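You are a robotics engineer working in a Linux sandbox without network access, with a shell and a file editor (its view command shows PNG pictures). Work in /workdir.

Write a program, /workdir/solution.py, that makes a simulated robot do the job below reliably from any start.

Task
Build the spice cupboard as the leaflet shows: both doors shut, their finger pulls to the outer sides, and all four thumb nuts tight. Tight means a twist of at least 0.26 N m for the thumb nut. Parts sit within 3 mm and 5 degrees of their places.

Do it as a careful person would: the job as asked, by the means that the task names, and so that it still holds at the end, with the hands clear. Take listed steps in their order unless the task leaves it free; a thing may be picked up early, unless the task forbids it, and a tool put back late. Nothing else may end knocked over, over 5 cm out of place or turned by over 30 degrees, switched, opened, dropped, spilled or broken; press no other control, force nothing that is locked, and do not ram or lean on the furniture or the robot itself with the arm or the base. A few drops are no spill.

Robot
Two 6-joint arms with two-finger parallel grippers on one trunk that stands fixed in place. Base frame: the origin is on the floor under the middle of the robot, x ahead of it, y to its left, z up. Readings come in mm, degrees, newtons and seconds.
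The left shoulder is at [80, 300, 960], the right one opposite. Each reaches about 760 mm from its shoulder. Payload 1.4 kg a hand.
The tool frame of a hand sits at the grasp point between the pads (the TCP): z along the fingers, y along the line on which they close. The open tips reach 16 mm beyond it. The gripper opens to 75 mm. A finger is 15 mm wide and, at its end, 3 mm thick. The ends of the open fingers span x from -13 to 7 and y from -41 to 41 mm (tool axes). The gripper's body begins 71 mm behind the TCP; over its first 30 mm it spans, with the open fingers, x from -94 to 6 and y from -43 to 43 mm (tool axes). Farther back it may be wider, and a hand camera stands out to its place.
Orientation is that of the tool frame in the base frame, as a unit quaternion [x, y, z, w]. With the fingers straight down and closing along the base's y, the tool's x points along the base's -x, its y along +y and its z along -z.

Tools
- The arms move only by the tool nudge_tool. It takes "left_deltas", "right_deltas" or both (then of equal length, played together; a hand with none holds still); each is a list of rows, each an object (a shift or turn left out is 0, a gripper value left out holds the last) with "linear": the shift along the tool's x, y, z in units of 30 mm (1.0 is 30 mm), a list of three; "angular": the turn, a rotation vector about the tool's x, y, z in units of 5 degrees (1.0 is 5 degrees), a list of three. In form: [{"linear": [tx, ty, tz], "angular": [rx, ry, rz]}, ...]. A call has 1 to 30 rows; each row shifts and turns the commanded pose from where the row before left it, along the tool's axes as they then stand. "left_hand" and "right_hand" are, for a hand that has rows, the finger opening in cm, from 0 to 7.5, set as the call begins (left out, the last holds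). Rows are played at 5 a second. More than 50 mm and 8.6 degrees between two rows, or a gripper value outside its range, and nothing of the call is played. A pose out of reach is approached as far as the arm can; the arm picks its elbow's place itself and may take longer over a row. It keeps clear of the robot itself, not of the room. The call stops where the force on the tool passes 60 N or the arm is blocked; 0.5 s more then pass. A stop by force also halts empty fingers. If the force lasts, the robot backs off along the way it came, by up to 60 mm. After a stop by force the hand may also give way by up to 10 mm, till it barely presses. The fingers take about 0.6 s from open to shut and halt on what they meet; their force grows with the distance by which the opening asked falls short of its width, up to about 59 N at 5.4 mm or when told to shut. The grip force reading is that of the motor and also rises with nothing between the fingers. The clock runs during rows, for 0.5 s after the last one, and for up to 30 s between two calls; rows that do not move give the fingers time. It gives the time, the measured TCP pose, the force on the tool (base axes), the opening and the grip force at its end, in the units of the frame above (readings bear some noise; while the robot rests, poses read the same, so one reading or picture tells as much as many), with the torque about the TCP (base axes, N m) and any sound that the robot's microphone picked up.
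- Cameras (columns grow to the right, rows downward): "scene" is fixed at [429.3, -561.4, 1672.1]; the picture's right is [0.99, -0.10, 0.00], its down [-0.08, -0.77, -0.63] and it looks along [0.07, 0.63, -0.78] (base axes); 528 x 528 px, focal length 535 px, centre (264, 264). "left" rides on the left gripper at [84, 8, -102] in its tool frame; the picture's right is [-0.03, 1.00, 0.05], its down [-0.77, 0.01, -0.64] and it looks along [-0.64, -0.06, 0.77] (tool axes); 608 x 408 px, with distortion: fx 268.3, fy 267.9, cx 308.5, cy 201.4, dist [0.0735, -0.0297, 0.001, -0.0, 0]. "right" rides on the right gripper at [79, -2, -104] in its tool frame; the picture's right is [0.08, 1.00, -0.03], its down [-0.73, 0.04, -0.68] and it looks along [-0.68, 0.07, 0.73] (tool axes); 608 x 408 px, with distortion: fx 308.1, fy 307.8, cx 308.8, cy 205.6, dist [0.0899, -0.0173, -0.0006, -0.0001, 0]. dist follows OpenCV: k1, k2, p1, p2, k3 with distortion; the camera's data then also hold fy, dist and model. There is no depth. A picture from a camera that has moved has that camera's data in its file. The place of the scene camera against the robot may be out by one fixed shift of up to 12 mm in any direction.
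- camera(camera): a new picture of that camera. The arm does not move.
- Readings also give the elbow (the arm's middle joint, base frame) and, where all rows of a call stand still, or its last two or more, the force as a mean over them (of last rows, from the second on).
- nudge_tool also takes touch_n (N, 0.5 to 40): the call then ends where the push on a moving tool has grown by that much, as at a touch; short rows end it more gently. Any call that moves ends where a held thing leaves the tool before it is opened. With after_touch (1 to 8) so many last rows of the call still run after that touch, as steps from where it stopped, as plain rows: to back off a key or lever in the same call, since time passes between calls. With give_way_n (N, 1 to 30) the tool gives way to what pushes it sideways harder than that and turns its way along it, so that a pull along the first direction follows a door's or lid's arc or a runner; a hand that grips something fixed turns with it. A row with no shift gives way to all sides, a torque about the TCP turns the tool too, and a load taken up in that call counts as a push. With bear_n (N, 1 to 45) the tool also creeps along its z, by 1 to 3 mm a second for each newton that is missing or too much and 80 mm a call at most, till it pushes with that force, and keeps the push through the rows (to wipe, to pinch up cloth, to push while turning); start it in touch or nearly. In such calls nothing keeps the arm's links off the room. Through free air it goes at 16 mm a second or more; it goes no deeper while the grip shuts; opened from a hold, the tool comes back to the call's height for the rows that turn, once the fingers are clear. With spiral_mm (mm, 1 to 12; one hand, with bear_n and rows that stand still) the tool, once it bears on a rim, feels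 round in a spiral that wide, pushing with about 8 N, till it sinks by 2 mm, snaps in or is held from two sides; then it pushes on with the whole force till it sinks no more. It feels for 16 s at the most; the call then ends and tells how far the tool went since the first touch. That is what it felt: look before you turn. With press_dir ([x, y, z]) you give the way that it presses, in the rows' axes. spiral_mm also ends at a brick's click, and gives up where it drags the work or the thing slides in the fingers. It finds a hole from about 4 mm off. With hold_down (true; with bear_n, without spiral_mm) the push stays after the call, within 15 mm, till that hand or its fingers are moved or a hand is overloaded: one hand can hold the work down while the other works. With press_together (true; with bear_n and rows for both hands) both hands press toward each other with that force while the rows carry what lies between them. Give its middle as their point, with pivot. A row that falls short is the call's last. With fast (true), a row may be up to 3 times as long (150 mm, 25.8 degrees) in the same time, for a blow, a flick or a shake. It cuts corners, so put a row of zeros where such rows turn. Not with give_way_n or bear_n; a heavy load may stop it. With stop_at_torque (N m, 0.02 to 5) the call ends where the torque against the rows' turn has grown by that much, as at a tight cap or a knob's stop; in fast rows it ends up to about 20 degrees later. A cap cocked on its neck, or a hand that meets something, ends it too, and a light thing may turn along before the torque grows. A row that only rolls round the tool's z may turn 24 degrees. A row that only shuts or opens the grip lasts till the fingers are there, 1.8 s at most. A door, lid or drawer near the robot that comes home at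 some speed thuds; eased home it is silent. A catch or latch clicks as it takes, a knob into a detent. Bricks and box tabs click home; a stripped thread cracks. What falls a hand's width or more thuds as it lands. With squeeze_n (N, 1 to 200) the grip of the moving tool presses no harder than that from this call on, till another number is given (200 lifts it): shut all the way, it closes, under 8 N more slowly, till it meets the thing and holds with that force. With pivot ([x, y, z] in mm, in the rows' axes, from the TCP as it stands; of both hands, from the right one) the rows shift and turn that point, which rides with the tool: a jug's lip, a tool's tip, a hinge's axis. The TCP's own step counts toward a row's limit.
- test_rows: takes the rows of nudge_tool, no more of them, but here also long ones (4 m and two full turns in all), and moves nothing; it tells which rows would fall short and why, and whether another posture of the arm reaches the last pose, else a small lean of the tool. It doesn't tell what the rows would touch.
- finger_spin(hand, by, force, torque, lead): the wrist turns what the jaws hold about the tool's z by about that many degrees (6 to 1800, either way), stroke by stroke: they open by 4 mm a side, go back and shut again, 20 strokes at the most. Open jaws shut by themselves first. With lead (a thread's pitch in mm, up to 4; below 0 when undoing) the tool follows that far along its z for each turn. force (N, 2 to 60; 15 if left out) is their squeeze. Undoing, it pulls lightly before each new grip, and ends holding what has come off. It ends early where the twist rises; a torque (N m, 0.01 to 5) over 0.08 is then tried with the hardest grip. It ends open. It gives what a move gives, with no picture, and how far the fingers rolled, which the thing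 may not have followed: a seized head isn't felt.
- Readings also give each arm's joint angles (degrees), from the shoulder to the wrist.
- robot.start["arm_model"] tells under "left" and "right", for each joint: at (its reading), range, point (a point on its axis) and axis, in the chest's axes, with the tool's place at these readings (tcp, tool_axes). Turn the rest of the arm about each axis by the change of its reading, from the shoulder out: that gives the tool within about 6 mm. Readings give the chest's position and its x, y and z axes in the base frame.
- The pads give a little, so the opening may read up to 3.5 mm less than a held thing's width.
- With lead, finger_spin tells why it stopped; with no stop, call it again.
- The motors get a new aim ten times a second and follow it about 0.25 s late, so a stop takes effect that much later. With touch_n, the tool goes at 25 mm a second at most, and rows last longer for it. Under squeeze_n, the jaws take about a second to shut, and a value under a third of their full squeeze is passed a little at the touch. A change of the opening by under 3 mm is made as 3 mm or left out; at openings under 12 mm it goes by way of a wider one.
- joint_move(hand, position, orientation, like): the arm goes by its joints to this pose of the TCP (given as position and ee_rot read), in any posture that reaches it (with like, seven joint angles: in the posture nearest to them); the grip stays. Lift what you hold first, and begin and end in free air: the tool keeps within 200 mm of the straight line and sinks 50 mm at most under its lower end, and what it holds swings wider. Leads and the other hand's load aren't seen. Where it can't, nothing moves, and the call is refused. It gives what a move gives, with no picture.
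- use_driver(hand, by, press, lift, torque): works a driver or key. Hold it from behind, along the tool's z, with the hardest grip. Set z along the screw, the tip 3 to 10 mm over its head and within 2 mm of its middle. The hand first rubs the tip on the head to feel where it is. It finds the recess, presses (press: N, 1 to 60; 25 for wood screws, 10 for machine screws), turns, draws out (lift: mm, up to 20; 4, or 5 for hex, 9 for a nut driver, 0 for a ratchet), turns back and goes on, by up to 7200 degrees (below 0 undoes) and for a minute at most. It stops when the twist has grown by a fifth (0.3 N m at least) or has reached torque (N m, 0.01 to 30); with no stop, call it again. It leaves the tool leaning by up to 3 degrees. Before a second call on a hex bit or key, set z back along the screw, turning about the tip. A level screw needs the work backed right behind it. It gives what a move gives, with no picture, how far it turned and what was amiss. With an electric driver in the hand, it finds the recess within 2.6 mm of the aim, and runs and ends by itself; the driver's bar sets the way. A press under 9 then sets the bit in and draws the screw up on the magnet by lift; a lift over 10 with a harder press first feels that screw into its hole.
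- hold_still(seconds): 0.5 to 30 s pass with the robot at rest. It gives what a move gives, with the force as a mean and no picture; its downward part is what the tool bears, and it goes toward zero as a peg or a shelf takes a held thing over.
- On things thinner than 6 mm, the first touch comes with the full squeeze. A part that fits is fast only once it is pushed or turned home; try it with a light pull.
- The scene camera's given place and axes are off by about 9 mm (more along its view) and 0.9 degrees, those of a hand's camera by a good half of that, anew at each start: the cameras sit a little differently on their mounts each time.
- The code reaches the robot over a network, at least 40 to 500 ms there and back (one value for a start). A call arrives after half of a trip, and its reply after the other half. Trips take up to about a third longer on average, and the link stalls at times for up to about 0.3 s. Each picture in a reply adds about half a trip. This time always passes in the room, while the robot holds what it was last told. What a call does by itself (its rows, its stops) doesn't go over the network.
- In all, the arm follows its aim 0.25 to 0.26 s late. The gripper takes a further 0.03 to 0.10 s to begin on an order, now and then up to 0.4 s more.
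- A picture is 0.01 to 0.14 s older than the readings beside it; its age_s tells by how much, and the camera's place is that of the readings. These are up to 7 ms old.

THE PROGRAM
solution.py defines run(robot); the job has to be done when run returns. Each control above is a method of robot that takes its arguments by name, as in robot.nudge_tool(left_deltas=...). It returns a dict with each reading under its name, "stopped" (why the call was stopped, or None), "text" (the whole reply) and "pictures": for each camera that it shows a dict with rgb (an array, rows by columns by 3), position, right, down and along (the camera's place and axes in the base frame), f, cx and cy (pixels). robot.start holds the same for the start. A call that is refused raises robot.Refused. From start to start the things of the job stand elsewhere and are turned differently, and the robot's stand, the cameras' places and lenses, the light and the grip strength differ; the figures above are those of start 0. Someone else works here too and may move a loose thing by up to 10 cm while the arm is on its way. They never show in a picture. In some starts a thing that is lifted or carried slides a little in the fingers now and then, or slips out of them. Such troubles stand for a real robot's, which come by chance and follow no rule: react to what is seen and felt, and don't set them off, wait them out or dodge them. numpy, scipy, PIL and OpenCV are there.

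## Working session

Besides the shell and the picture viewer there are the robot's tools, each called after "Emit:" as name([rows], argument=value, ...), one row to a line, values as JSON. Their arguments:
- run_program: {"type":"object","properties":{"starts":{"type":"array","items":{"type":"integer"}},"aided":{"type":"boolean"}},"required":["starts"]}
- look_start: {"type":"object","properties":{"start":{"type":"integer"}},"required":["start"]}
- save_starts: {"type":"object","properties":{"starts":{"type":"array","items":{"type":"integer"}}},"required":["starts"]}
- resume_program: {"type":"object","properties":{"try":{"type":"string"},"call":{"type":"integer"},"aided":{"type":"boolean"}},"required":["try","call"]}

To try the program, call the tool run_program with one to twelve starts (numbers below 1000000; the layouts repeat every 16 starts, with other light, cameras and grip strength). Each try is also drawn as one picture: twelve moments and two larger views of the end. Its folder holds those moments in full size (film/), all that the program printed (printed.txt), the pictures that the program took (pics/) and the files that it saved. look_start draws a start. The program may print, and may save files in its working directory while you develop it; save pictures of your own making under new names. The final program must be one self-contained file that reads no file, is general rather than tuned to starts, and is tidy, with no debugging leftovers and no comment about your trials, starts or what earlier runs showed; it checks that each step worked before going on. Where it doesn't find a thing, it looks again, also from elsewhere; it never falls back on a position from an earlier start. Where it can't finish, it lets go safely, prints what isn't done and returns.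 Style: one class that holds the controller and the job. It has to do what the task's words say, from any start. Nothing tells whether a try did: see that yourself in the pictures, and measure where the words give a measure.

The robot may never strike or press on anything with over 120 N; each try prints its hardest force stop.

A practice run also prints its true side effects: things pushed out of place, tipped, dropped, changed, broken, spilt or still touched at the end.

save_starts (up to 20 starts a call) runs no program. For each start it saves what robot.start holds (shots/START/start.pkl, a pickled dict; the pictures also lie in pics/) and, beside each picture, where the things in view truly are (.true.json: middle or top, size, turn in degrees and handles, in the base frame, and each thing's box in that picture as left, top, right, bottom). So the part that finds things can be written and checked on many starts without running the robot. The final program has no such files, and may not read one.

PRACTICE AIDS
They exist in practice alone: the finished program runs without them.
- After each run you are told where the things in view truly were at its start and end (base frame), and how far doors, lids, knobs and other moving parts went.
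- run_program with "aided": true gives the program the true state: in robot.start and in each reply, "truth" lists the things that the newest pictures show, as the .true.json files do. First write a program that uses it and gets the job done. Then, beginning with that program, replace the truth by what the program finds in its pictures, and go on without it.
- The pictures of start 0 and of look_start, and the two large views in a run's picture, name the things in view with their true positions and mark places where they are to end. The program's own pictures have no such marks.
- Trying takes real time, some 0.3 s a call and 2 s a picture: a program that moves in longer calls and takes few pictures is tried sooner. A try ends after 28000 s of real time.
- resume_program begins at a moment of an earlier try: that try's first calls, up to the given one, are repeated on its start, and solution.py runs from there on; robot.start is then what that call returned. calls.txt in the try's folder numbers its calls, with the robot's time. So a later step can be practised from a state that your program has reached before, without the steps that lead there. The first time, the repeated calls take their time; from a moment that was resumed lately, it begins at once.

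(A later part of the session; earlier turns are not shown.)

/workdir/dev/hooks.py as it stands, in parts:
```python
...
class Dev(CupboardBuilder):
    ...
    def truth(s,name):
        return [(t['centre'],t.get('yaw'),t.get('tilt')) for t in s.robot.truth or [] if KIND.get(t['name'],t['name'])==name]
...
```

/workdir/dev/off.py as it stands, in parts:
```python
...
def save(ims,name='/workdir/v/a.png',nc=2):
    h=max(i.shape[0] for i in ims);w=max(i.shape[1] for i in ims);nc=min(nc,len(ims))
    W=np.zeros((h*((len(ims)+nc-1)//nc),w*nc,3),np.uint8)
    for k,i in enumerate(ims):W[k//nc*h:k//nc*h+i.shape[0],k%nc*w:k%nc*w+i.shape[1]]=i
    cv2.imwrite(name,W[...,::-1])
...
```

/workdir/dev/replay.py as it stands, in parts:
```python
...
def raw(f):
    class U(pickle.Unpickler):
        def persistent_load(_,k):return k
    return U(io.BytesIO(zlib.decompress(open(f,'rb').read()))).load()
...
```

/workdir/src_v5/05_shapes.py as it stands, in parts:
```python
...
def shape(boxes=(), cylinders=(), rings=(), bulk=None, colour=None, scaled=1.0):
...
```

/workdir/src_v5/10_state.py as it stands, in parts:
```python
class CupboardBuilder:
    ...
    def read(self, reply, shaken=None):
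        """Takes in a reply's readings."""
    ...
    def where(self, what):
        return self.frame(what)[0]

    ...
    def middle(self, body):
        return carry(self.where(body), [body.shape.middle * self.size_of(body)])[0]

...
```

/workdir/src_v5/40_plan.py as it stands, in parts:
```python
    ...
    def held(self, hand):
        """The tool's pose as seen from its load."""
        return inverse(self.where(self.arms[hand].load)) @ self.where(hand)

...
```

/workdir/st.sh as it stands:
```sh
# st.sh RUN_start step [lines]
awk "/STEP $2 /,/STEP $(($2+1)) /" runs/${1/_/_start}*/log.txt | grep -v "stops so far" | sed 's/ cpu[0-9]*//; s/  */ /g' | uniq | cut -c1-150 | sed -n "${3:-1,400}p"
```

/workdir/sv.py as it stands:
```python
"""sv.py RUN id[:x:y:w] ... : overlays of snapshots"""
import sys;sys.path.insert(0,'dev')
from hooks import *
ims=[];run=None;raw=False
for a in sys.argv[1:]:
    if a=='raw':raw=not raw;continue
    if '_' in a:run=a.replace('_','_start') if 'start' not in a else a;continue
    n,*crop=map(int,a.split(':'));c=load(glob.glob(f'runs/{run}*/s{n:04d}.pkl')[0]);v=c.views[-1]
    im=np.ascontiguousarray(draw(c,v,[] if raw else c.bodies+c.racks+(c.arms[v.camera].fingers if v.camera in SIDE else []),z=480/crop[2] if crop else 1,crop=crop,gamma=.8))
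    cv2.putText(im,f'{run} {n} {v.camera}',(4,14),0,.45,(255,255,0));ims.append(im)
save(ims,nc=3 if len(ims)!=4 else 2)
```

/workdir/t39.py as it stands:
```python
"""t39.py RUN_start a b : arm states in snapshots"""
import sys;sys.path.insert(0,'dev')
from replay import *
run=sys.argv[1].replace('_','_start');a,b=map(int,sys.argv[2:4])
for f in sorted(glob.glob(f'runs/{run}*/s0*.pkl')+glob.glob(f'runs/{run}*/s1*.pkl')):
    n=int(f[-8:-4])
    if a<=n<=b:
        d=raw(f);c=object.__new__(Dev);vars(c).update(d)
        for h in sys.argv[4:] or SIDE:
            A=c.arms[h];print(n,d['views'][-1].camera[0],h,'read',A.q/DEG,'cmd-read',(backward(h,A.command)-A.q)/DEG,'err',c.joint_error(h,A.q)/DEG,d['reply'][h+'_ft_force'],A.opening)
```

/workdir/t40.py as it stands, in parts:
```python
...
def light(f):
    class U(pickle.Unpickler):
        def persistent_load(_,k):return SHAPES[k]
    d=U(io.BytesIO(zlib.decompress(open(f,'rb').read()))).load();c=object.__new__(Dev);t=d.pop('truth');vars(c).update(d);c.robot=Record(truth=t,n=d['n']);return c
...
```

```bash
cd /workdir && python - <<'E'
import sys;sys.path.insert(0,'dev')
from replay import *
import re
for r in (98,99,104,106):
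    L=open(f'runs/020_start{r}/log.txt').read()
    ns=sorted(int(f[-8:-4]) for f in glob.glob(f'runs/020_start{r}/s*.pkl'))
    for m in re.finditer(r'\[(\d+) .*DRAG (\[[^\]]*\]) \[(\S+)',L):
        n=int(m[1]);after=[k for k in ns if k>n][:4];T=[]
        for k in after:
            t=[(t['centre'],t['yaw'],t['tilt']) for t in raw(f'runs/020_start{r}/s{k:04d}.pkl')['truth'] if t['name']=='double track']
            if t and t[0] not in T:T+=t
        print(r,n,m[2],m[3],T)
E
python sv.py 020_99 327 raw 335 339; python t39.py 020_start99 327 333 left 2>&1 | tail -5
```

```text
98 303 [-70.     0.28   0.  ] 48.2 [([738.0, 419.0, 745.0], -53.0, 0), ([678.0, 415.0, 745.0], -62.0, 0)]
98 317 [-29.59   4.96   0.  ] 35.66 [([678.0, 415.0, 745.0], -62.0, 0), ([658.0, 414.0, 745.0], -63.0, 0)]
98 329 [-7.58 -6.52  0.  ] 29.32 [([658.0, 414.0, 745.0], -63.0, 0), ([656.0, 413.0, 745.0], -63.0, 0)]
99 325 [-179.41   14.54    0.  ] 53.84 [([783.0, 367.0, 728.0], 80.0, 0), ([764.0, 367.0, 730.0], 80.0, 90)]
99 337 [-149.37  -13.74    0.  ] 42.17 [([764.0, 367.0, 730.0], 80.0, 90)]
99 351 [-149.18  -15.63    0.  ] 42.03 [([764.0, 367.0, 730.0], 80.0, 90)]
99 376 [-149.27  -14.78    0.  ] 42.01 [([764.0, 367.0, 730.0], 80.0, 90)]
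99 389 [-149.21  -15.35    0.  ] 41.97 [([764.0, 367.0, 730.0], 80.0, 90), ([767.0, 367.0, 730.0], 80.0, 90)]
99 403 [-158.61  -21.04    0.  ] 47.97 [([767.0, 367.0, 730.0], 80.0, 90), ([769.0, 367.0, 730.0], 79.0, 90)]
99 417 [-159.49   12.76    0.  ] 48.11 [([769.0, 367.0, 730.0], 79.0, 90)]
99 487 [-159.11  -16.86    0.  ] 47.94 [([769.0, 367.0, 730.0], 79.0, 90)]
99 501 [-149.59  -11.05    0.  ] 48.03 [([769.0, 367.0, 730.0], 79.0, 90)]
99 515 [-154.   -43.4    0. ] 48.15 [([769.0, 367.0, 730.0], 79.0, 90), ([770.0, 366.0, 730.0], 79.0, 90)]
99 529 [-159.15  -16.51    0.  ] 48.08 [([770.0, 366.0, 730.0], 79.0, 90)]
99 554 [-159.17  -16.3     0.  ] 47.98 [([770.0, 366.0, 730.0], 79.0, 90), ([771.0, 366.0, 730.0], 79.0, 90)]
99 573 [-159.53   12.22    0.  ] 48.03 [([771.0, 366.0, 730.0], 79.0, 90), ([774.0, 366.0, 730.0], 79.0, 90)]
99 586 [-159.2   -15.93    0.  ] 47.92 [([774.0, 366.0, 730.0], 79.0, 90), ([776.0, 366.0, 730.0], 79.0, 90)]
99 599 [-159.18  -16.22    0.  ] 48.09 [([776.0, 366.0, 730.0], 79.0, 90)]
104 288 [-40.     0.07   0.  ] 29.42 [([647.0, 297.0, 732.0], -92.0, 0), ([615.0, 299.0, 732.0], -92.0, 0)]
106 313 [-79.85   4.94   0.  ] 42.19 [([754.0, 257.0, 743.0], -82.0, 0), ([685.0, 258.0, 743.0], -81.0, 0)]
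106 326 [-9.98  0.66  0.  ] 29.88 [([685.0, 258.0, 743.0], -81.0, 0), ([686.0, 257.0, 743.0], -81.0, 0)]
106 338 [-9.98  0.66  0.  ] 29.82 [([686.0, 257.0, 743.0], -81.0, 0), ([684.0, 257.0, 743.0], -81.0, 0)]
```

View /workdir/v/a.png

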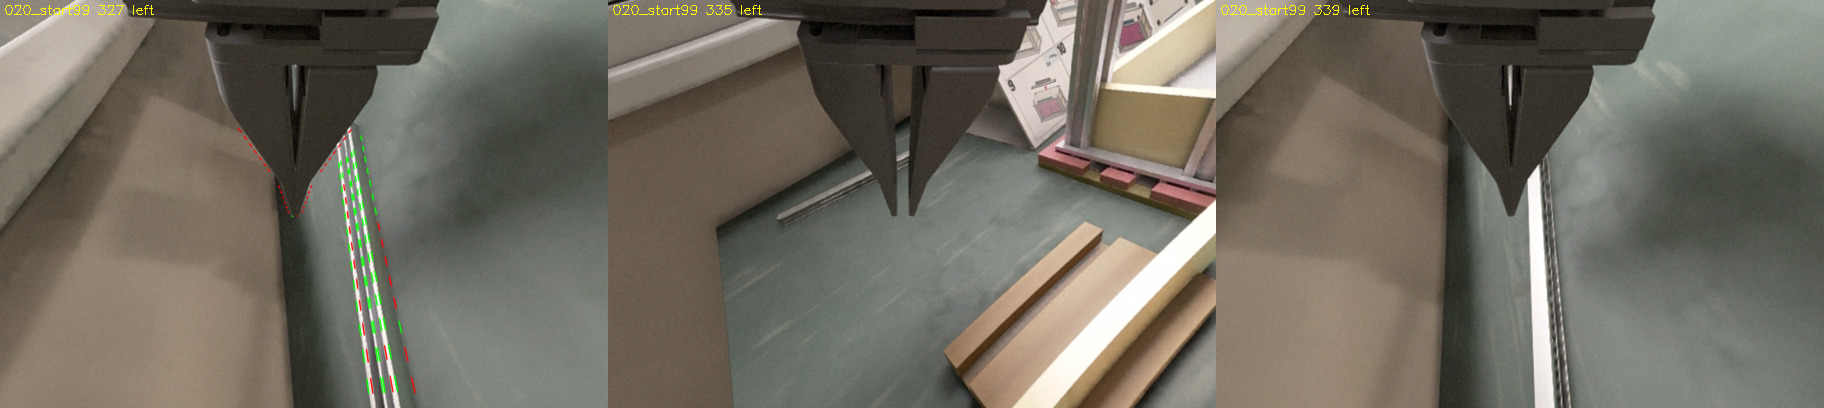

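```bash
cd /workdir && cat t40.py; cat > t61.py <<'E'
"""t61 RUN a b: held part estimate vs truth in base axes"""
import sys;sys.path.insert(0,'dev')
from t40 import *
run,a,b=sys.argv[1],int(sys.argv[2]),int(sys.argv[3])
for f in sorted(glob.glob(f"runs/{run.replace('_','_start')}*/s*.pkl")):
    n=int(f[-8:-4])
    if a<=n<=b:
        c=light(f)
        for h,arm in c.arms.items():
            p=arm.load
            if p and c.truth(p.kind):
                t=min(c.truth(p.kind),key=lambda t:np.linalg.norm(t[0]-c.middle(p)));H=c.held(h)
                print(n,h[0],'err',((c.middle(p)-t[0])@c.where(p)[:3,:3]).round(1),'tcp in part',H[:3,3].round(),'z',H[:3,2].round(2),'tilt',t[2],'open',arm.opening)
E
python t61.py 020_105 686 870 | awk 'NR%3==1'; echo; python t61.py 020_104 311 385| awk 'NR%2==0'; echo; python t61.py 020_106 360 436| awk 'NR%2==0'; echo; python t61.py 020_98 350 430| awk 'NR%2==0'; grep -n "finger" -B1 -A7 src/05_shapes.py | sed -n 1,40p
```

```text
"""true in-hand position over time and the estimate's error"""
import sys;sys.path.insert(0,'dev')
from replay import *
def light(f):
    class U(pickle.Unpickler):
        def persistent_load(_,k):return SHAPES[k]
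    d=U(io.BytesIO(zlib.decompress(open(f,'rb').read()))).load();c=object.__new__(Dev);t=d.pop('truth');vars(c).update(d);c.robot=Record(truth=t,n=d['n']);return c
if __name__=='__main__':
  for run in sys.argv[1:]:
    last={};o=[]
    for f in sorted(glob.glob(f'runs/{run.replace("_","_start")}*/s[01]*.pkl')):
        c=light(f)
        for h,a in c.arms.items():
            if not a.load:last.pop(h,None);continue
            m=c.middle(a.load);t=sorted(c.truth(a.load.kind),key=lambda t:np.linalg.norm(t[0]-m))[:1]
            if not t or np.linalg.norm(t[0][0]-m)>40:continue
            p=carry(inverse(c.where(h)),[t[0][0]])[0];e=carry(inverse(c.where(h)),[m])[0]-p
            if h in last and np.linalg.norm(p-last[h])>2.8:o.append('%d %s JUMP%s'%(c.n,a.load.kind[:5],(p-last[h]).round().astype(int)))
            if np.linalg.norm(e)>3.5 and a.load.kind!='top':o.append('%d %s e%s'%(c.n,a.load.kind[:5],e.round().astype(int)))
            last[h]=p
    print(run,'; '.join(o).replace('  ',' '),flush=True)
690 l err [-0.1  0.9 -3.7] tcp in part [11. 26. 24.] z [ 0.   -0.64 -0.77] tilt 5 open 1.9
696 l err [ 0.   0.2 -0.1] tcp in part [11. 27. 20.] z [ 0.   -0.66 -0.75] tilt 5 open 1.9
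703 l err [-1.5 -1.5  1. ] tcp in part [12. 28. 19.] z [ 0.   -0.66 -0.75] tilt 3 open 2.0
712 l err [0.3 0.4 0.4] tcp in part [11. 26. 19.] z [-0.01 -0.65 -0.76] tilt 2 open 2.0
718 l err [ 0.   0.  -0.3] tcp in part [11. 26. 20.] z [-0.01 -0.65 -0.76] tilt 2 open 2.0
735 l err [ 1.4  2.4 -0.4] tcp in part [11. 27. 20.] z [-0.   -0.64 -0.76] tilt 2 open 2.1
741 l err [ 0.5  0.7 -0.2] tcp in part [12. 28. 19.] z [-0.01 -0.63 -0.77] tilt 2 open 2.1
751 l err [-0.2 -1.9 -0.7] tcp in part [12. 30. 20.] z [-0.01 -0.62 -0.78] tilt 3 open 2.0
759 l err [1.2 0.6 0.9] tcp in part [11. 27. 20.] z [-0.   -0.58 -0.82] tilt 2 open 2.0
768 l err [0.2 0.6 0.5] tcp in part [11. 26. 20.] z [-0.   -0.57 -0.82] tilt 2 open 2.0
779 l err [ 1.  -0.4 -0. ] tcp in part [11. 27. 20.] z [-0.01 -0.55 -0.84] tilt 1 open 2.0
790 l err [ 1.5  1.6 -1.4] tcp in part [11. 26. 21.] z [-0.   -0.55 -0.83] tilt 1 open 2.0
801 l err [0.7 0.8 0. ] tcp in part [11. 26. 20.] z [-0.01 -0.54 -0.84] tilt 1 open 2.0
813 l err [0.3 0.3 0.2] tcp in part [11. 27. 20.] z [-0.   -0.52 -0.85] tilt 2 open 2.0
823 l err [-0.  -0.6 -1.2] tcp in part [11. 27. 21.] z [-0.   -0.52 -0.86] tilt 7 open 2.0
835 l err [ 0.5 -0.3 -0.8] tcp in part [11. 26. 20.] z [-0.   -0.51 -0.86] tilt 7 open 2.0
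846 l err [-0.2 -0.1  0.5] tcp in part [10. 26. 20.] z [-0.01 -0.49 -0.87] tilt 7 open 2.1
853 l err [ 0.5  0.5 -0.3] tcp in part [11. 27. 21.] z [ 0.   -0.49 -0.87] tilt 2 open 1.9
861 l err [ 0.2  0.4 -0.1] tcp in part [12. 28. 21.] z [ 0.   -0.49 -0.87] tilt 6 open 1.9

316 l err [-3.2 -5.6  0.6] tcp in part [  0. -79.  19.] z [-0.02 -0.76 -0.65] tilt 1 open 14.6
322 l err [-3.1 -5.1  2.1] tcp in part [ -0. -79.  18.] z [-0.01 -0.79 -0.61] tilt 2 open 14.6
329 l err [-1.4 -5.   0.5] tcp in part [ -1. -79.  19.] z [-0.01 -0.78 -0.62] tilt 1 open 14.6
334 l err [-1.1 -4.5  0.1] tcp in part [ -1. -79.  19.] z [-0.01 -0.78 -0.62] tilt 1 open 14.6
342 l err [-1.6 -5.  -1.1] tcp in part [ -1. -79.  19.] z [-0.01 -0.78 -0.62] tilt 0 open 14.6
351 l err [-0.9 -5.3 -0.8] tcp in part [ -0. -78.  19.] z [-0.01 -0.78 -0.62] tilt 1 open 14.6
357 l err [-2.  -5.  -1.4] tcp in part [ -0. -78.  19.] z [-0.01 -0.78 -0.62] tilt 1 open 14.6
362 l err [-0.7 -4.7 -0.8] tcp in part [  0. -79.  18.] z [ 0.   -0.78 -0.63] tilt 1 open 14.6
367 l err [-0.4 -3.1 -0.3] tcp in part [  0. -81.  18.] z [ 0.   -0.79 -0.61] tilt 1 open 14.6
373 l err [-1.  -0.4 -0.3] tcp in part [  1. -83.  18.] z [ 0.01 -0.79 -0.61] tilt 1 open 14.6
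379 l err [-1.   0.8 -0.9] tcp in part [ -0. -84.  19.] z [ 0.01 -0.79 -0.61] tilt 0 open 14.6
383 l err [-0.3 -0.3  0.2] tcp in part [ -1. -84.  19.] z [ 0.01 -0.79 -0.61] tilt 1 open 14.6

368 l err [ 0.6  0.2 -2.4] tcp in part [-0. 96. 25.] z [ 0.03 -0.35 -0.94] tilt 10 open 17.9
373 l err [1.3 0.1 0.8] tcp in part [-1. 96. 25.] z [ 0.04 -0.33 -0.94] tilt 10 open 17.8
380 r err [ 0.1 -0.2  2.2] tcp in part [  0. -65.  18.] z [ 0.    0.18 -0.98] tilt 2 open 17.8
384 r err [-0.8  1.3  2.3] tcp in part [  0. -65.  20.] z [-0.    0.15 -0.99] tilt 2 open 17.8
389 r err [-1.4  0.9  3. ] tcp in part [  1. -65.  20.] z [-0.01  0.15 -0.99] tilt 1 open 17.6
396 r err [ -0.3 -14.3  -3.9] tcp in part [ -1. -51.  25.] z [ 0.06  0.17 -0.98] tilt 2 open 17.5
400 r err [ -1.1 -12.2  -3.7] tcp in part [ -1. -53.  25.] z [ 0.08  0.17 -0.98] tilt 6 open 17.5
406 r err [ 0.2  0.1 -0.7] tcp in part [ -2. -65.  23.] z [ 0.09  0.16 -0.98] tilt 13 open 17.4
410 r err [-0.2  0.2  0.1] tcp in part [ -2. -65.  23.] z [ 0.11  0.16 -0.98] tilt 5 open 17.4
414 r err [-0.2  0.3  0.4] tcp in part [ -2. -65.  23.] z [ 0.11  0.16 -0.98] tilt 5 open 17.3
419 r err [-0.7 -0.2 -0.3] tcp in part [ -2. -65.  23.] z [ 0.12  0.17 -0.98] tilt 5 open 17.3
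427 r err [ 0.   0.3 -1. ] tcp in part [ -2. -65.  23.] z [ 0.12  0.17 -0.98] tilt 7 open 17.2

379 l err [1.7 1.5 2.7] tcp in part [-0. 87. 21.] z [ 0.03 -0.32 -0.95] tilt 15 open 16.3
383 l err [2.  3.5 2.3] tcp in part [-1. 85. 21.] z [ 0.04 -0.33 -0.94] tilt 16 open 16.2
392 r err [1.8 3.2 7.4] tcp in part [ -1. -61.  18.] z [-0.    0.31 -0.95] tilt 8 open 15.4
396 r err [ 0.7 -0.3  1.6] tcp in part [ -0. -58.  23.] z [ 0.01  0.33 -0.94] tilt 8 open 15.4
402 r err [ 0.4 -1.2 -0.9] tcp in part [ -0. -58.  24.] z [ 0.03  0.34 -0.94] tilt 6 open 15.4
406 r err [ 1.6 -0.7  3.3] tcp in part [ -1. -57.  24.] z [ 0.01  0.3  -0.96] tilt 6 open 15.4
412 r err [ 1.2 -0.9 -0.4] tcp in part [ -1. -57.  24.] z [ 0.03  0.33 -0.94] tilt 11 open 15.4
417 r err [ 0.7 -1.6  0.3] tcp in part [ -0. -57.  24.] z [ 0.03  0.33 -0.94] tilt 11 open 15.4
423 r err [ 0.8 -1.2 -0.3] tcp in part [ -1. -57.  24.] z [ 0.04  0.33 -0.94] tilt 8 open 15.4
427 r err [ 1.  -0.8  0.6] tcp in part [ -1. -57.  25.] z [ 0.04  0.33 -0.94] tilt 9 open 15.4
165-
166:# The gripper in the tool frame. A finger is drawn with its pad at y = 0 and its back toward +y.
167-FINGER = np.array([(7, 0, 16), (-8, 0, 16), (7, 3, 16), (-8, 3, 16),
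168-                   (7, 0, -62), (-80, 0, -62), (7, 28, -62), (-80, 28, -62)], float)
169-FINGER_PLANES = hull_planes(FINGER)
170-FINGER_EDGES = np.array([[(6, 3.15, 13), (6, 7.4, -11)], [(6, 10.15, -18), (6, 20.2, -42)], [(6, 0.6, 15), (6, 2, 15)]])
171-for side_name, side in SIDE.items():
172:    SHAPES[side_name + " finger"] = model([line(*ends, step=4.0) for ends in FINGER_EDGES * (1, side, 1)],
173-                                          [], [box(6, 3, 16)], scaled=0.0)
174-
175-
176:def finger_beads():
177:    """Points on a finger, each with the distance that it is to keep from things."""
178-    rows = []
179-    for z in (16, 11, 5, -2, -10, -18, -26, -34, -42, -50, -58, -66):
180-        back = np.interp(-z, (-16, -8, 28, 42, 50, 60), (-8, -13, -44, -62, -85, -94))
181-        thick = np.interp(-z, (-16, 11, 18, 50, 60), (2.8, 7.4, 10.2, 23.5, 27))
182-        for x in np.linspace(6.5, back, 2 + int(-back / (9 if z > -30 else 13))):
183-            rows += [(x, 0, z, 1.2), (x, thick, z, 1.2 + (16 - z) / 40)]
184-        if thick > 12:
--
188-
189:FINGER_BEADS = finger_beads()
190-PALM = box((-95, 8), 44, (-98, -70))
191-CAMERA_BOX = box(21, 21, (-32, 2))
192-HAND_BOXES = [PALM, box((-76, -12), 32, (-200, -98)), box((-12, 80), 12, (-134, -114))]
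193-ARM_BOXES = [(1, box(38, 38, (-40, 300))), (2, box((-75, 30), 38, (-30, 280))), (3, box((-30, 85), 35, (-105, 30)))]
194-CAMERA_BEADS = beads(CAMERA_BOX, 5, 14) + (0, 0, 0, 4)
195-HAND_BEADS = np.concatenate([beads(b, r, s) for b, r, s in zip(HAND_BOXES + [box((-95, 8), 6, (-69, -57))],
196-                                                                (6, 16, 10, 6), (16, 30, 16, 12))]) + (0, 0, 0, 3)
```

```bash
cd /workdir && sh st.sh 020_105 15 | grep -v "watch\|WIDER" | sed -n 9,50p; python sv.py 020_105 703 712 718
```

```text
[686 1610s] gripped 1.9 2.819317937176938 [ 0.18 0. -0.42 -0. -0. 0. ]
[687 1612s] WAY left 0.0035596091628748903 0.0 0.0 2.48254106264792
[690 1619s] look left 0.94/702
[692 1624s] look right rail 0.91/205 0.64/600 0.56/1365
[694 1628s] look right rail 0.92/205 0.72/1151 0.26/668X
[696 1630s] look right rail 0.85/205 0.82/555 0.40/1062X
[698 1634s] look right rail 1.00/205 0.93/408 0.53/1415
[698 1634s] NOTE slid 7
[698 1634s] WAY left 0.17376024993864717 0.0 4.176019991912657 2.48254106264792
[701 1639s] look left 0.82/785
[703 1644s] look right rail 0.83/205 0.84/963 * 0.29/799X
[705 1650s] look right rail 1.00/205 0.65/653 0.76/1542
[708 1661s] settle [13.2 10.9 20.7] [ 2. -16.4 18.5] [ -3.8 -13.6 13.2] -> 4.44
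[709 1664s] settle [1.5 3.1 6.3] -> 5.53
[710 1664s] look left 0.79/1371
[712 1668s] look right rail 1.00/205 0.82/635 0.73/1273
[714 1672s] look right rail 0.93/205 0.79/1303 0.30/788X
[716 1675s] look right rail 0.91/205 0.72/2171 0.45/718X
[718 1680s] look right rail 1.00/205 0.00/0X 0.95/628
[722 1694s] settle [9. 6.6 2.2] [8.5 5. 2. ] [7.3 4.4 1.3] [6.5 3.1 1.2] -> 6.88
[722 1694s] REPORT hover rail [ 5.86 1.75 20.73 -0.11 -1.3 0.39] F [5.8, 1.8, 4.6] open 2.1
[723 1698s] REPORT ENTRY 0 -6.5 rail [ 2.41 -4.92 19.02 -1.99 -1.67 -0.64] F [9.4, 3.0, 6.3] open 2.1
[725 1702s] settle [ 3.8 -4.5 0.1] -> 8.37
[726 1702s] look left 0.81/1512
[727 1702s] look right rail 1.00/205 0.00/0X 0.96/714
[731 1716s] settle [ 5.1 -4.4 5.5] [ 2.4 -5.5 5. ] [ 0.7 -5.5 4.8] [-0.4 -5.8 4.1] -> 6.46
[731 1716s] REPORT hover rail [-2.54 -4.81 23.18 -1.05 -0.03 -0.47] F [6.5, 0.5, 6.2] open 2.1
[732 1721s] REPORT ENTRY 1 -7.8 rail [-3.53 -5.05 20.06 -2.12 -0.92 -0.82] F [7.9, 0.3, 8.4] open 2.1
[734 1726s] settle [-3.7 -6.3 1.4] -> 6.91
[735 1726s] look left 0.78/1446
[737 1728s] look right rail 0.98/205 0.79/824 0.80/1309
[739 1733s] look right rail 0.76/205 0.79/2735 * 0.64/288
[741 1737s] look right rail 1.00/205 0.53/2277 * 0.77/818
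[741 1737s] NOTE hover True 5
[742 1739s] WAY left 0.17408807044889704 0.0 4.175078625198378 2.48254106264792
[744 1740s] look left 0.89/1009
[746 1745s] look right rail 0.85/205 0.88/685 0.76/1332
[749 1755s] settle [-9.1 2.6 10.8] [-8.8 1.3 4.3] [-7.5 0.2 2.1] -> 3.79
[750 1758s] settle [-2.5 -1.2 1.2] -> 2.43
[751 1758s] look left 0.79/1479
[753 1761s] look right rail 0.75/205 0.80/698 * 0.83/1279
[755 1766s] look right rail 0.97/205 0.90/1167 0.92/717
```

View /workdir/v/a.png

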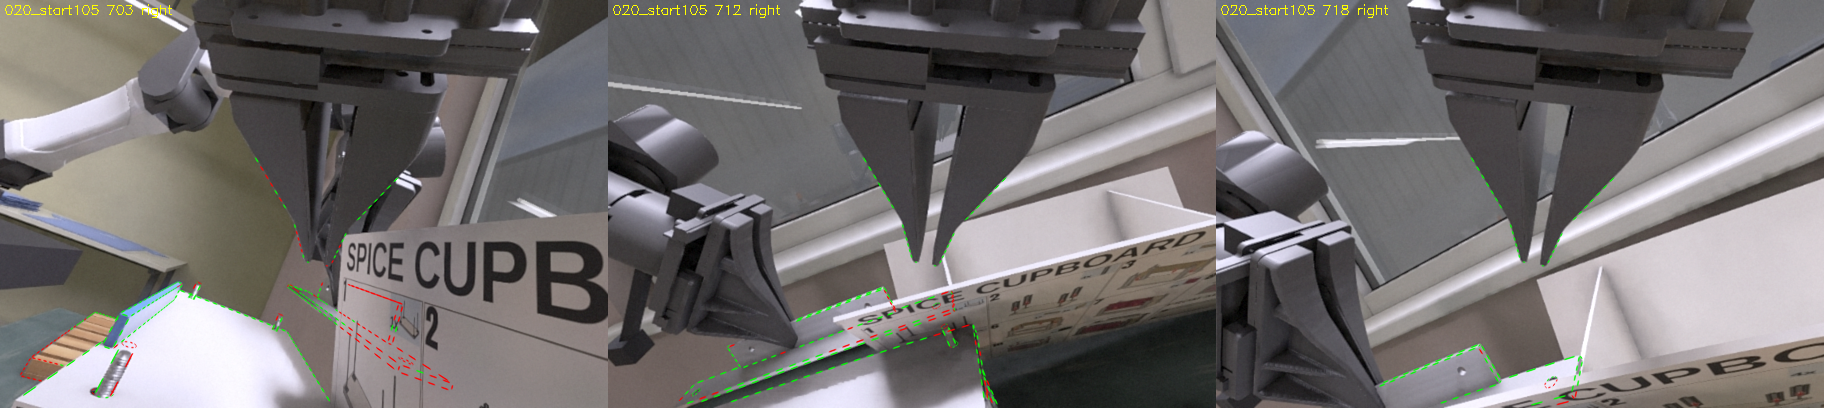

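```bash
cd /workdir && cat t39.py; python t39.py 020_105 700 760 left | cut -c1-200; grep -n "LIMITS\|RANGE" src/00_head.py; python sv.py raw 020_105 705 710 726 737 741 755
```

```text
"""t39.py RUN_start a b : arm states in snapshots"""
import sys;sys.path.insert(0,'dev')
from replay import *
run=sys.argv[1].replace('_','_start');a,b=map(int,sys.argv[2:4])
for f in sorted(glob.glob(f'runs/{run}*/s0*.pkl')+glob.glob(f'runs/{run}*/s1*.pkl')):
    n=int(f[-8:-4])
    if a<=n<=b:
        d=raw(f);c=object.__new__(Dev);vars(c).update(d)
        for h in sys.argv[4:] or SIDE:
            A=c.arms[h];print(n,d['views'][-1].camera[0],h,'read',A.q/DEG,'cmd-read',(backward(h,A.command)-A.q)/DEG,'err',c.joint_error(h,A.q)/DEG,d['reply'][h+'_ft_force'],A.opening)
701 l left read [-16.96  48.15  43.72  63.74 -31.92 -55.54] cmd-read [ 0.04 -0.09  0.05  0.04 -0.08  0.04] err [ 1.34  2.04 -2.98  3.04 -2.72 -3.54] [10.1, 0.2, 1.9] 2.0
703 r left read [-16.93  48.14  43.73  63.81 -31.99 -55.5 ] cmd-read [ 0.01 -0.07  0.05 -0.03 -0.01  0.  ] err [ 1.34  2.04 -2.98  3.04 -2.71 -3.54] [6.8, 3.0, 0.2] 2.0
705 r left read [-16.93  48.13  43.72  63.79 -32.01 -55.52] cmd-read [ 0.01 -0.06  0.05 -0.01  0.    0.02] err [ 1.34  2.04 -2.98  3.04 -2.71 -3.54] [6.2, 1.4, 0.3] 2.0
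710 l left read [-17.24  48.18  48.96  60.41 -34.01 -56.25] cmd-read [ 0.03 -0.01  0.02  0.   -0.09  0.07] err [ 1.45  1.71 -2.79  2.49 -2.75 -3.58] [1.6, 1.5, 2.7] 2.0
712 r left read [-17.23  48.16  48.99  60.41 -33.99 -56.22] cmd-read [ 0.02  0.01 -0.   -0.   -0.11  0.03] err [ 1.45  1.71 -2.8   2.48 -2.76 -3.58] [0.7, 0.9, 3.1] 2.0
714 r left read [-17.2   48.16  49.    60.42 -32.53 -56.29] cmd-read [-0.    0.01 -0.01 -0.02 -1.57  0.1 ] err [ 1.44  1.71 -2.79  2.49 -2.8  -3.57] [1.5, 1.0, 3.2] 2.0
716 r left read [-17.16  48.16  48.97  60.29 -32.72 -55.77] cmd-read [-0.05  0.01  0.01  0.12 -1.38 -0.41] err [ 1.44  1.71 -2.79  2.51 -2.8  -3.57] [1.5, 1.9, 1.1] 2.1
718 r left read [-17.2   48.18  48.97  60.48 -32.8  -55.8 ] cmd-read [-0.   -0.02  0.01 -0.07 -1.3  -0.38] err [ 1.43  1.71 -2.79  2.52 -2.8  -3.57] [2.8, 0.4, 2.3] 2.0
726 l left read [-18.09  48.94  47.58  61.65 -34.77 -56.5 ] cmd-read [-0.01 -0.04 -0.01  0.03 -0.03  0.05] err [ 1.72  1.75 -2.91  2.36 -2.64 -3.48] [6.5, 2.2, 4.9] 2.1
727 r left read [-18.09  48.94  47.58  61.65 -34.77 -56.5 ] cmd-read [-0.01 -0.04 -0.01  0.03 -0.03  0.05] err [ 1.7   1.73 -2.89  2.34 -2.63 -3.49] [6.5, 2.2, 4.9] 2.1
735 l left read [-17.99  48.62  48.11  62.6  -33.94 -56.03] cmd-read [ 0.01 -0.02  0.01  0.02 -0.06  0.03] err [ 1.95  1.88 -3.03  2.37 -3.49 -3.52] [7.1, -0.5, 6.8] 2.1
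737 r left read [-17.98  48.59  48.12  62.63 -33.93 -56.  ] cmd-read [ 0.    0.01 -0.   -0.01 -0.07 -0.  ] err [ 1.96  1.85 -2.93  2.26 -3.56 -3.5 ] [8.3, -0.1, 8.6] 2.1
739 r left read [-17.99  48.59  48.11  62.71 -33.81 -55.99] cmd-read [ 0.01  0.    0.01 -0.09 -0.19 -0.01] err [ 1.95  1.84 -2.92  2.25 -3.54 -3.5 ] [5.5, -0.3, 7.7] 2.1
741 r left read [-17.99  48.59  48.14  62.76 -33.73 -55.99] cmd-read [ 0.01  0.01 -0.02 -0.14 -0.27 -0.01] err [ 1.95  1.84 -2.92  2.26 -3.54 -3.5 ] [7.4, -1.1, 8.7] 2.1
744 l left read [-18.5   53.58  35.06  74.57 -31.46 -55.56] cmd-read [-0.01 -0.11  0.11  0.01  0.    0.06] err [ 1.82  2.49 -4.28  3.25 -3.17 -3.59] [4.0, 1.5, 1.7] 2.2
746 r left read [-18.5   53.49  35.18  74.69 -31.48 -55.52] cmd-read [-0.02 -0.02 -0.01 -0.11  0.02  0.01] err [ 1.81  2.48 -4.27  3.23 -3.18 -3.58] [0.5, 0.6, 2.4] 2.2
751 l left read [-18.25  50.17  45.16  64.63 -31.54 -56.65] cmd-read [ 0.04 -0.02 -0.13  0.13  0.01  0.04] err [ 1.55  1.81 -3.07  2.67 -3.03 -3.54] [1.6, 1.9, 5.3] 2.0
753 r left read [-18.27  50.1   45.2   64.61 -31.51 -56.62] cmd-read [ 0.06  0.06 -0.17  0.14 -0.01  0.01] err [ 1.57  1.8  -3.06  2.69 -3.03 -3.55] [0.8, 0.4, 5.6] 2.0
755 r left read [-18.27  50.1   45.2   64.61 -31.41 -56.61] cmd-read [ 0.06  0.06 -0.17  0.14 -0.12 -0.  ] err [ 1.57  1.8  -3.06  2.69 -3.03 -3.54] [1.4, 0.5, 4.4] 2.0
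759 l left read [-19.52  58.4   24.26  80.28 -27.59 -56.07] cmd-read [-0.02 -0.03  0.12  0.01 -0.05 -0.03] err [ 1.4   4.25 -8.04  5.42 -2.75 -3.63] [-5.0, 2.4, -0.7] 2.0
```

View /workdir/v/a.png

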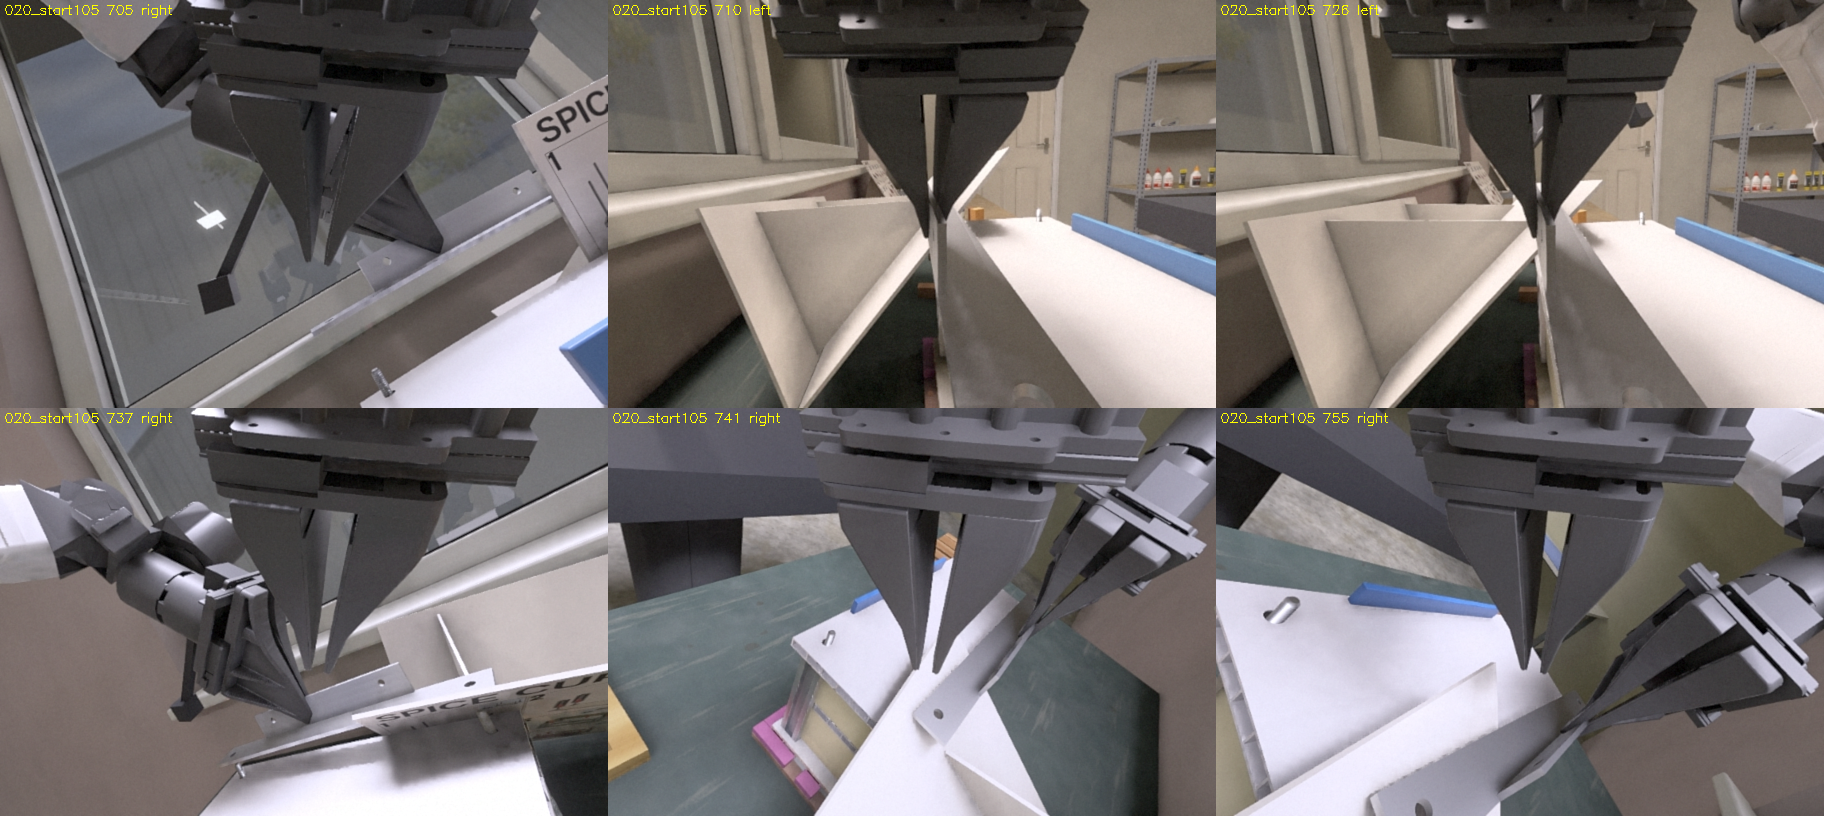

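```bash
cd /workdir && grep -n "leaflet" runs/020_start*/log.txt | cut -c1-110; grep -n -i "leaflet" src/*.py | cut -c1-220; sed -n 107,162p src/25_find.py; python - <<'E'
import cv2,glob,numpy as np
F=sorted(glob.glob('/workdir/runs/020_start105/film/*'));print([f.split('/')[-1] for f in F])
I=[cv2.imread(f) for f in F[:9]];print(I[0].shape)
cv2.imwrite('/workdir/v/a.png',np.hstack([cv2.resize(I[k],(520,int(520*I[k].shape[0]/I[k].shape[1]))) for k in (0,5,6)]))
E
```

```text
runs/020_start100/log.txt:28:[39 55s cpu25] locate leaflet 0.75/0.91 [680. -64.   6.]
runs/020_start100/log.txt:29:[39 55s cpu25] locate leaflet 0.73/0.71 [682.  33.   6.]
runs/020_start104/log.txt:28:[39 59s cpu27] locate leaflet 0.60/0.74 [684.  18. -22.]
runs/020_start104/log.txt:29:[39 59s cpu27] locate leaflet 0.59/0.61 [708.  12.  -4.]
runs/020_start105/log.txt:28:[39 56s cpu27] locate leaflet 0.42/0.39 [650.  -9.   7.]
runs/020_start105/log.txt:29:[39 56s cpu27] locate leaflet 0.40/0.43 [644.  17. -14.]
runs/020_start106/log.txt:28:[39 52s cpu27] locate leaflet 0.78/0.89 [696. -63.   1.]
runs/020_start106/log.txt:29:[39 52s cpu27] locate leaflet 0.77/0.87 [696. -63.   1.]
runs/020_start96/log.txt:31:[39 53s cpu27] locate leaflet 0.55/0.59 [734. 179.  -5.]
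runs/020_start96/log.txt:32:[39 53s cpu27] locate leaflet 0.52/0.66 [702. 270.   0.]
runs/020_start97/log.txt:45:[39 65s cpu26] locate leaflet 0.59/0.72 [673. -11.   2.]
runs/020_start97/log.txt:46:[39 65s cpu26] locate leaflet 0.52/0.86 [669.  -8.   3.]
runs/020_start98/log.txt:28:[39 55s cpu25] locate leaflet 0.81/0.68 [682.  84.  10.]
runs/020_start98/log.txt:29:[39 55s cpu25] locate leaflet 0.69/0.82 [677.  84.  -3.]
runs/020_start99/log.txt:28:[39 71s cpu27] locate leaflet 0.82/0.92 [637. -14.   5.]
runs/020_start99/log.txt:29:[39 71s cpu27] locate leaflet 0.78/0.93 [637. -14.   5.]
src/05_shapes.py:137:    "leaflet": shape([box((0, 1), 188, (0, 274))], bulk=[box((-4, 30), 198, (0, 284))], scaled=0.0),
src/25_find.py:153:    def find_leaflet(self):
src/25_find.py:156:        if self.take_in("leaflet", self.fixed(self.views), guesses, (14, 18, 1, 0.3, 0.5, 3), len(guesses)):
src/25_find.py:348:        self.find_leaflet()
src/25_find.py:355:        footprints = [tips[:, :2] for body in self.bodies + self.racks if body.kind != "leaflet" for _, tips in self.blocks(body)]
    def take_in(self, kind, views, guesses, spreads, tries=4):
        """Adds a thing to what is known, if the views, each by itself, bear out one of the guesses."""
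        body = self.new_body(kind, np.eye(4), spreads)
        self.bodies.append(body)
        best = Record(merit=FOUND, pose=None)
        for fit in self.locate(body, views, guesses, spreads, tries)[:2]:
            self.attach(body, "bench", fit.guess @ motion(fit.x[body.index]), np.minimum(spreads, (1.2, 1.2, 1.2, 0.5, 0.5, 0.4)))
            single = [self.match([e.view], [body]) for e in sorted(fit.outlines, key=lambda e: -e.length.sum())[:6]]
            merit = sum(f.quality * f.extent for f in single) / (100 + sum(f.extent for f in single))
            self.note(kind, fit.merit, merit, body.pose)
            best = max(best, Record(merit=(merit + fit.merit) / 2, pose=body.pose), key=lambda f: f.merit)
        if best.pose is None:
            self.bodies.remove(body)
            self.x, self.P = self.x[:-6], self.P[:-6, :-6]
            return None
        self.attach(body, "bench", best.pose, np.multiply(spreads, 0.5))
        return body

    def area(self, kind):
        """The bounds on the bench within which things of this kind are laid out."""
        holders = [rack for rack in self.racks if (kind, rack.kind) == ("nut", "post rack")]
        tips = self.blocks(holders[0])[0][1] if holders else carry(self.where(self.base), box_corners(WHOLE_BENCH))
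        return np.array([tips.min(0), tips.max(0)])[:, :2]

    def discover(self, kind, views, area=None):
        """Looks for one more thing of this kind in these views."""
        views = self.fixed(views)
        self.erase(views, self.bodies + self.racks)
        name = "full " + kind if kind in SLOTS else kind
        rests, spreads = RESTING.get(kind, RESTING["flat"])
        if area is None:
            rests, area = rests[:1], self.area(kind)
        yaws = np.arange(0, 2 * np.pi / (2 if kind == "post" else SYMMETRY.get(kind, 1)), 6 / SHAPES[kind].radius)
        guesses = [(score, T) for rest in rests for score, T in self.guesses(name, views, self.sized(rest), area, yaws, 1 + spreads[0])
                   if np.hypot(T[0, 3] - 60, abs(T[1, 3]) - 300) < 810]
        body = self.take_in(name, views, sorted(guesses, key=lambda g: -g[0]), spreads)
        if body and kind in SLOTS:
            self.racks.append(self.bodies.pop())
            body.kind, body.shape = kind, SHAPES[kind]
            parts = [self.new_body(part, self.sized(T), RACK_PLAY[part], body) for part, T in SLOTS[kind]]
            self.bodies += parts
            for part in parts:
                part.slot = body, part.pose
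                self.accept(self.match(views, [part]))
        return body

    def find_leaflet(self):
        foot = inverse(self.where("bench")) @ self.where(self.base) @ shift(0, 0, -BASE_TOP)
        guesses = [(0.3, foot @ shift(x, y, 0) @ turn(1, 30 * DEG)) for x in (118, 162) for y in (-70, -25, 25, 70)]
        if self.take_in("leaflet", self.fixed(self.views), guesses, (14, 18, 1, 0.3, 0.5, 3), len(guesses)):
            self.racks.append(self.bodies.pop())
        else:
            self.unseen.append(block(box((-10, 100), 290, (0, 284)), self.where("bench") @ guesses[0][1] @ shift(0, 70, 0)))

    # ------------------------------------------------------------ looking

['00_0s.png', '01_50s.png', '02_170s.png', '03_279s.png', '04_559s.png', '05_860s.png', '06_1185s.png', '07_1465s.png', '08_2006s.png', '09_2467s.png', '10_3201s.png', '11_3515s.png']
(400, 640, 3)
```

View /workdir/v/a.png

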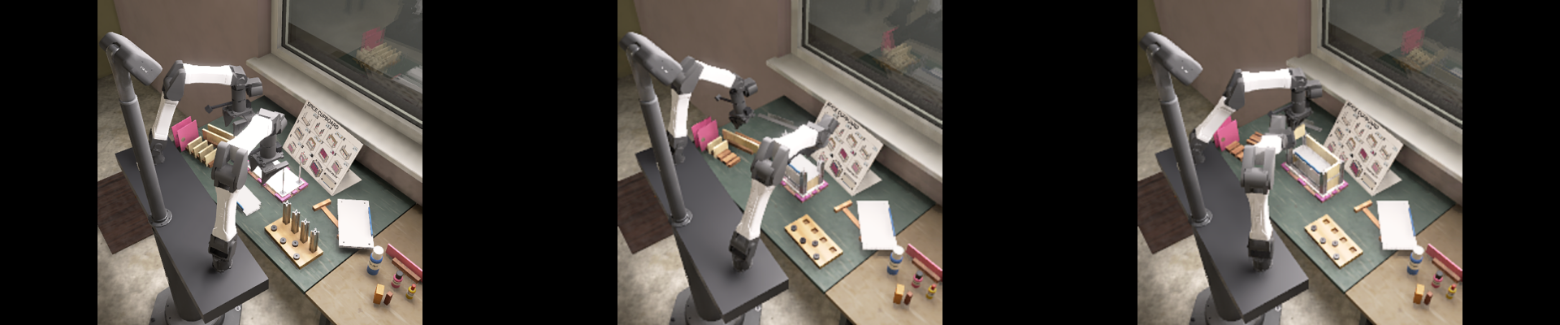

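```bash
cd /workdir && sh st.sh 020_105 14 | grep -v "watch\|WIDER\|settle" | cut -c1-100; python - <<'E'
import sys;sys.path.insert(0,'dev')
from replay import *
ims=[]
for f in sorted(glob.glob('runs/020_start105/s06*.pkl')):
    n=int(f[-8:-4])
    if 608<n<698:
        v=raw(f)['views'][-1];im=cv2.resize(cv2.imdecode(v.rgb,1)[::-1,::-1],None,fx=.36,fy=.36,interpolation=cv2.INTER_AREA);cv2.putText(im,f'{n}{v.camera[0]}',(2,12),0,.45,(255,255,0));ims.append(im)
save(ims,nc=7)
E
```

```text
[614 1432s] STEP 14 top
[614 1432s] PLAN top right 6.728912545352213 138 12.0
[616 1440s] look right top 1.00/210 0.00/0X 0.72/1118
[619 1448s] look right top 1.00/210 0.00/0X * 0.91/1082
[622 1455s] look right top 1.00/210 0.00/0X 0.84/981
[626 1467s] gripped 5.1 4.698726607035793 [ 0.34 0. -0.19 -0. 0. 0. ]
[627 1470s] WAY right inf 0.0 0.0 2.7301148970996985
[631 1485s] look left top 0.95/181 0.70/4473 0.95/957
[631 1485s] PASS 185 2.7301148970996985 1.3465874271374643
[633 1490s] look left top 1.00/188 0.83/4703 * 0.92/777
[636 1497s] look left top 0.95/188 0.83/4187 0.72/906
[638 1502s] look left top 1.00/188 0.80/3588 * 0.84/1015
[639 1504s] gripped 9.1 9.397453214071586 [ 0.12 0. -0.58 -0. -0. -0. ]
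[641 1507s] WAY left inf 0.0 0.0 0.23011489709969865
[644 1514s] look right top 1.00/205 0.81/1730 0.96/2406
[644 1514s] PASS 133 0.23011489709969865 2.2435568412827442
[646 1518s] look right top 0.96/210 0.00/0X 0.87/951
[649 1525s] look right top 1.00/210 0.00/0X 0.83/1064
[651 1529s] look right top 1.00/210 0.00/0X 0.94/918
[652 1531s] gripped 3.9 4.698726607035793 [-0.67 -0. -0.27 0. 0. 0. ]
[654 1535s] WAY right 0.09255216806677631 0.0 0.0 1.229685609784428
[657 1540s] look right 0.00/0X
[659 1544s] look left top 1.00/181 0.70/3158 0.96/1357
[664 1558s] look right 0.00/0X
[666 1562s] look left top 0.83/181 0.78/1447 0.97/1367
[668 1569s] REPORT hover top [ 0.04 0.16 28.83 -0.01 -0.05 0.02] F [2.1, 0.7, -0.2] open 3.9
[670 1574s] look left top 0.78/181 0.86/1218 0.99/1222
[670 1574s] REPORT ENTRY 0 4.7 top [ 0.91 -1.1 20.77 0.08 -0.19 -0.15] F [-2.5, -1.7, -2.7] open 3.9
[671 1578s] HEIGHT 1.21900259993273 0.0
[671 1578s] REPORT down top [ 1.21 -0.47 0.83 0.04 -0.38 -0.23] F [0.0, -0.1, 0.3] open 3.9
[675 1583s] look left top 0.83/181 0.75/832 0.95/1143
[676 1583s] look right top 0.85/208 0.67/459 0.87/990
[676 1583s] REPORT SEAT True 0.18 top [-0.03 -0.9 0.29 0.04 0.16 -0.11] F [0.1, -0.2, 0.5] open 6.2
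[676 1583s] MISFIT top 0.3926947492905067
[676 1583s] TRUTH top (array([ 0.57, -1.45, -3.32]), -82.0, 0)
[676 1583s] CHECKPOINT done
[676 1583s] STEP 15 rail
```

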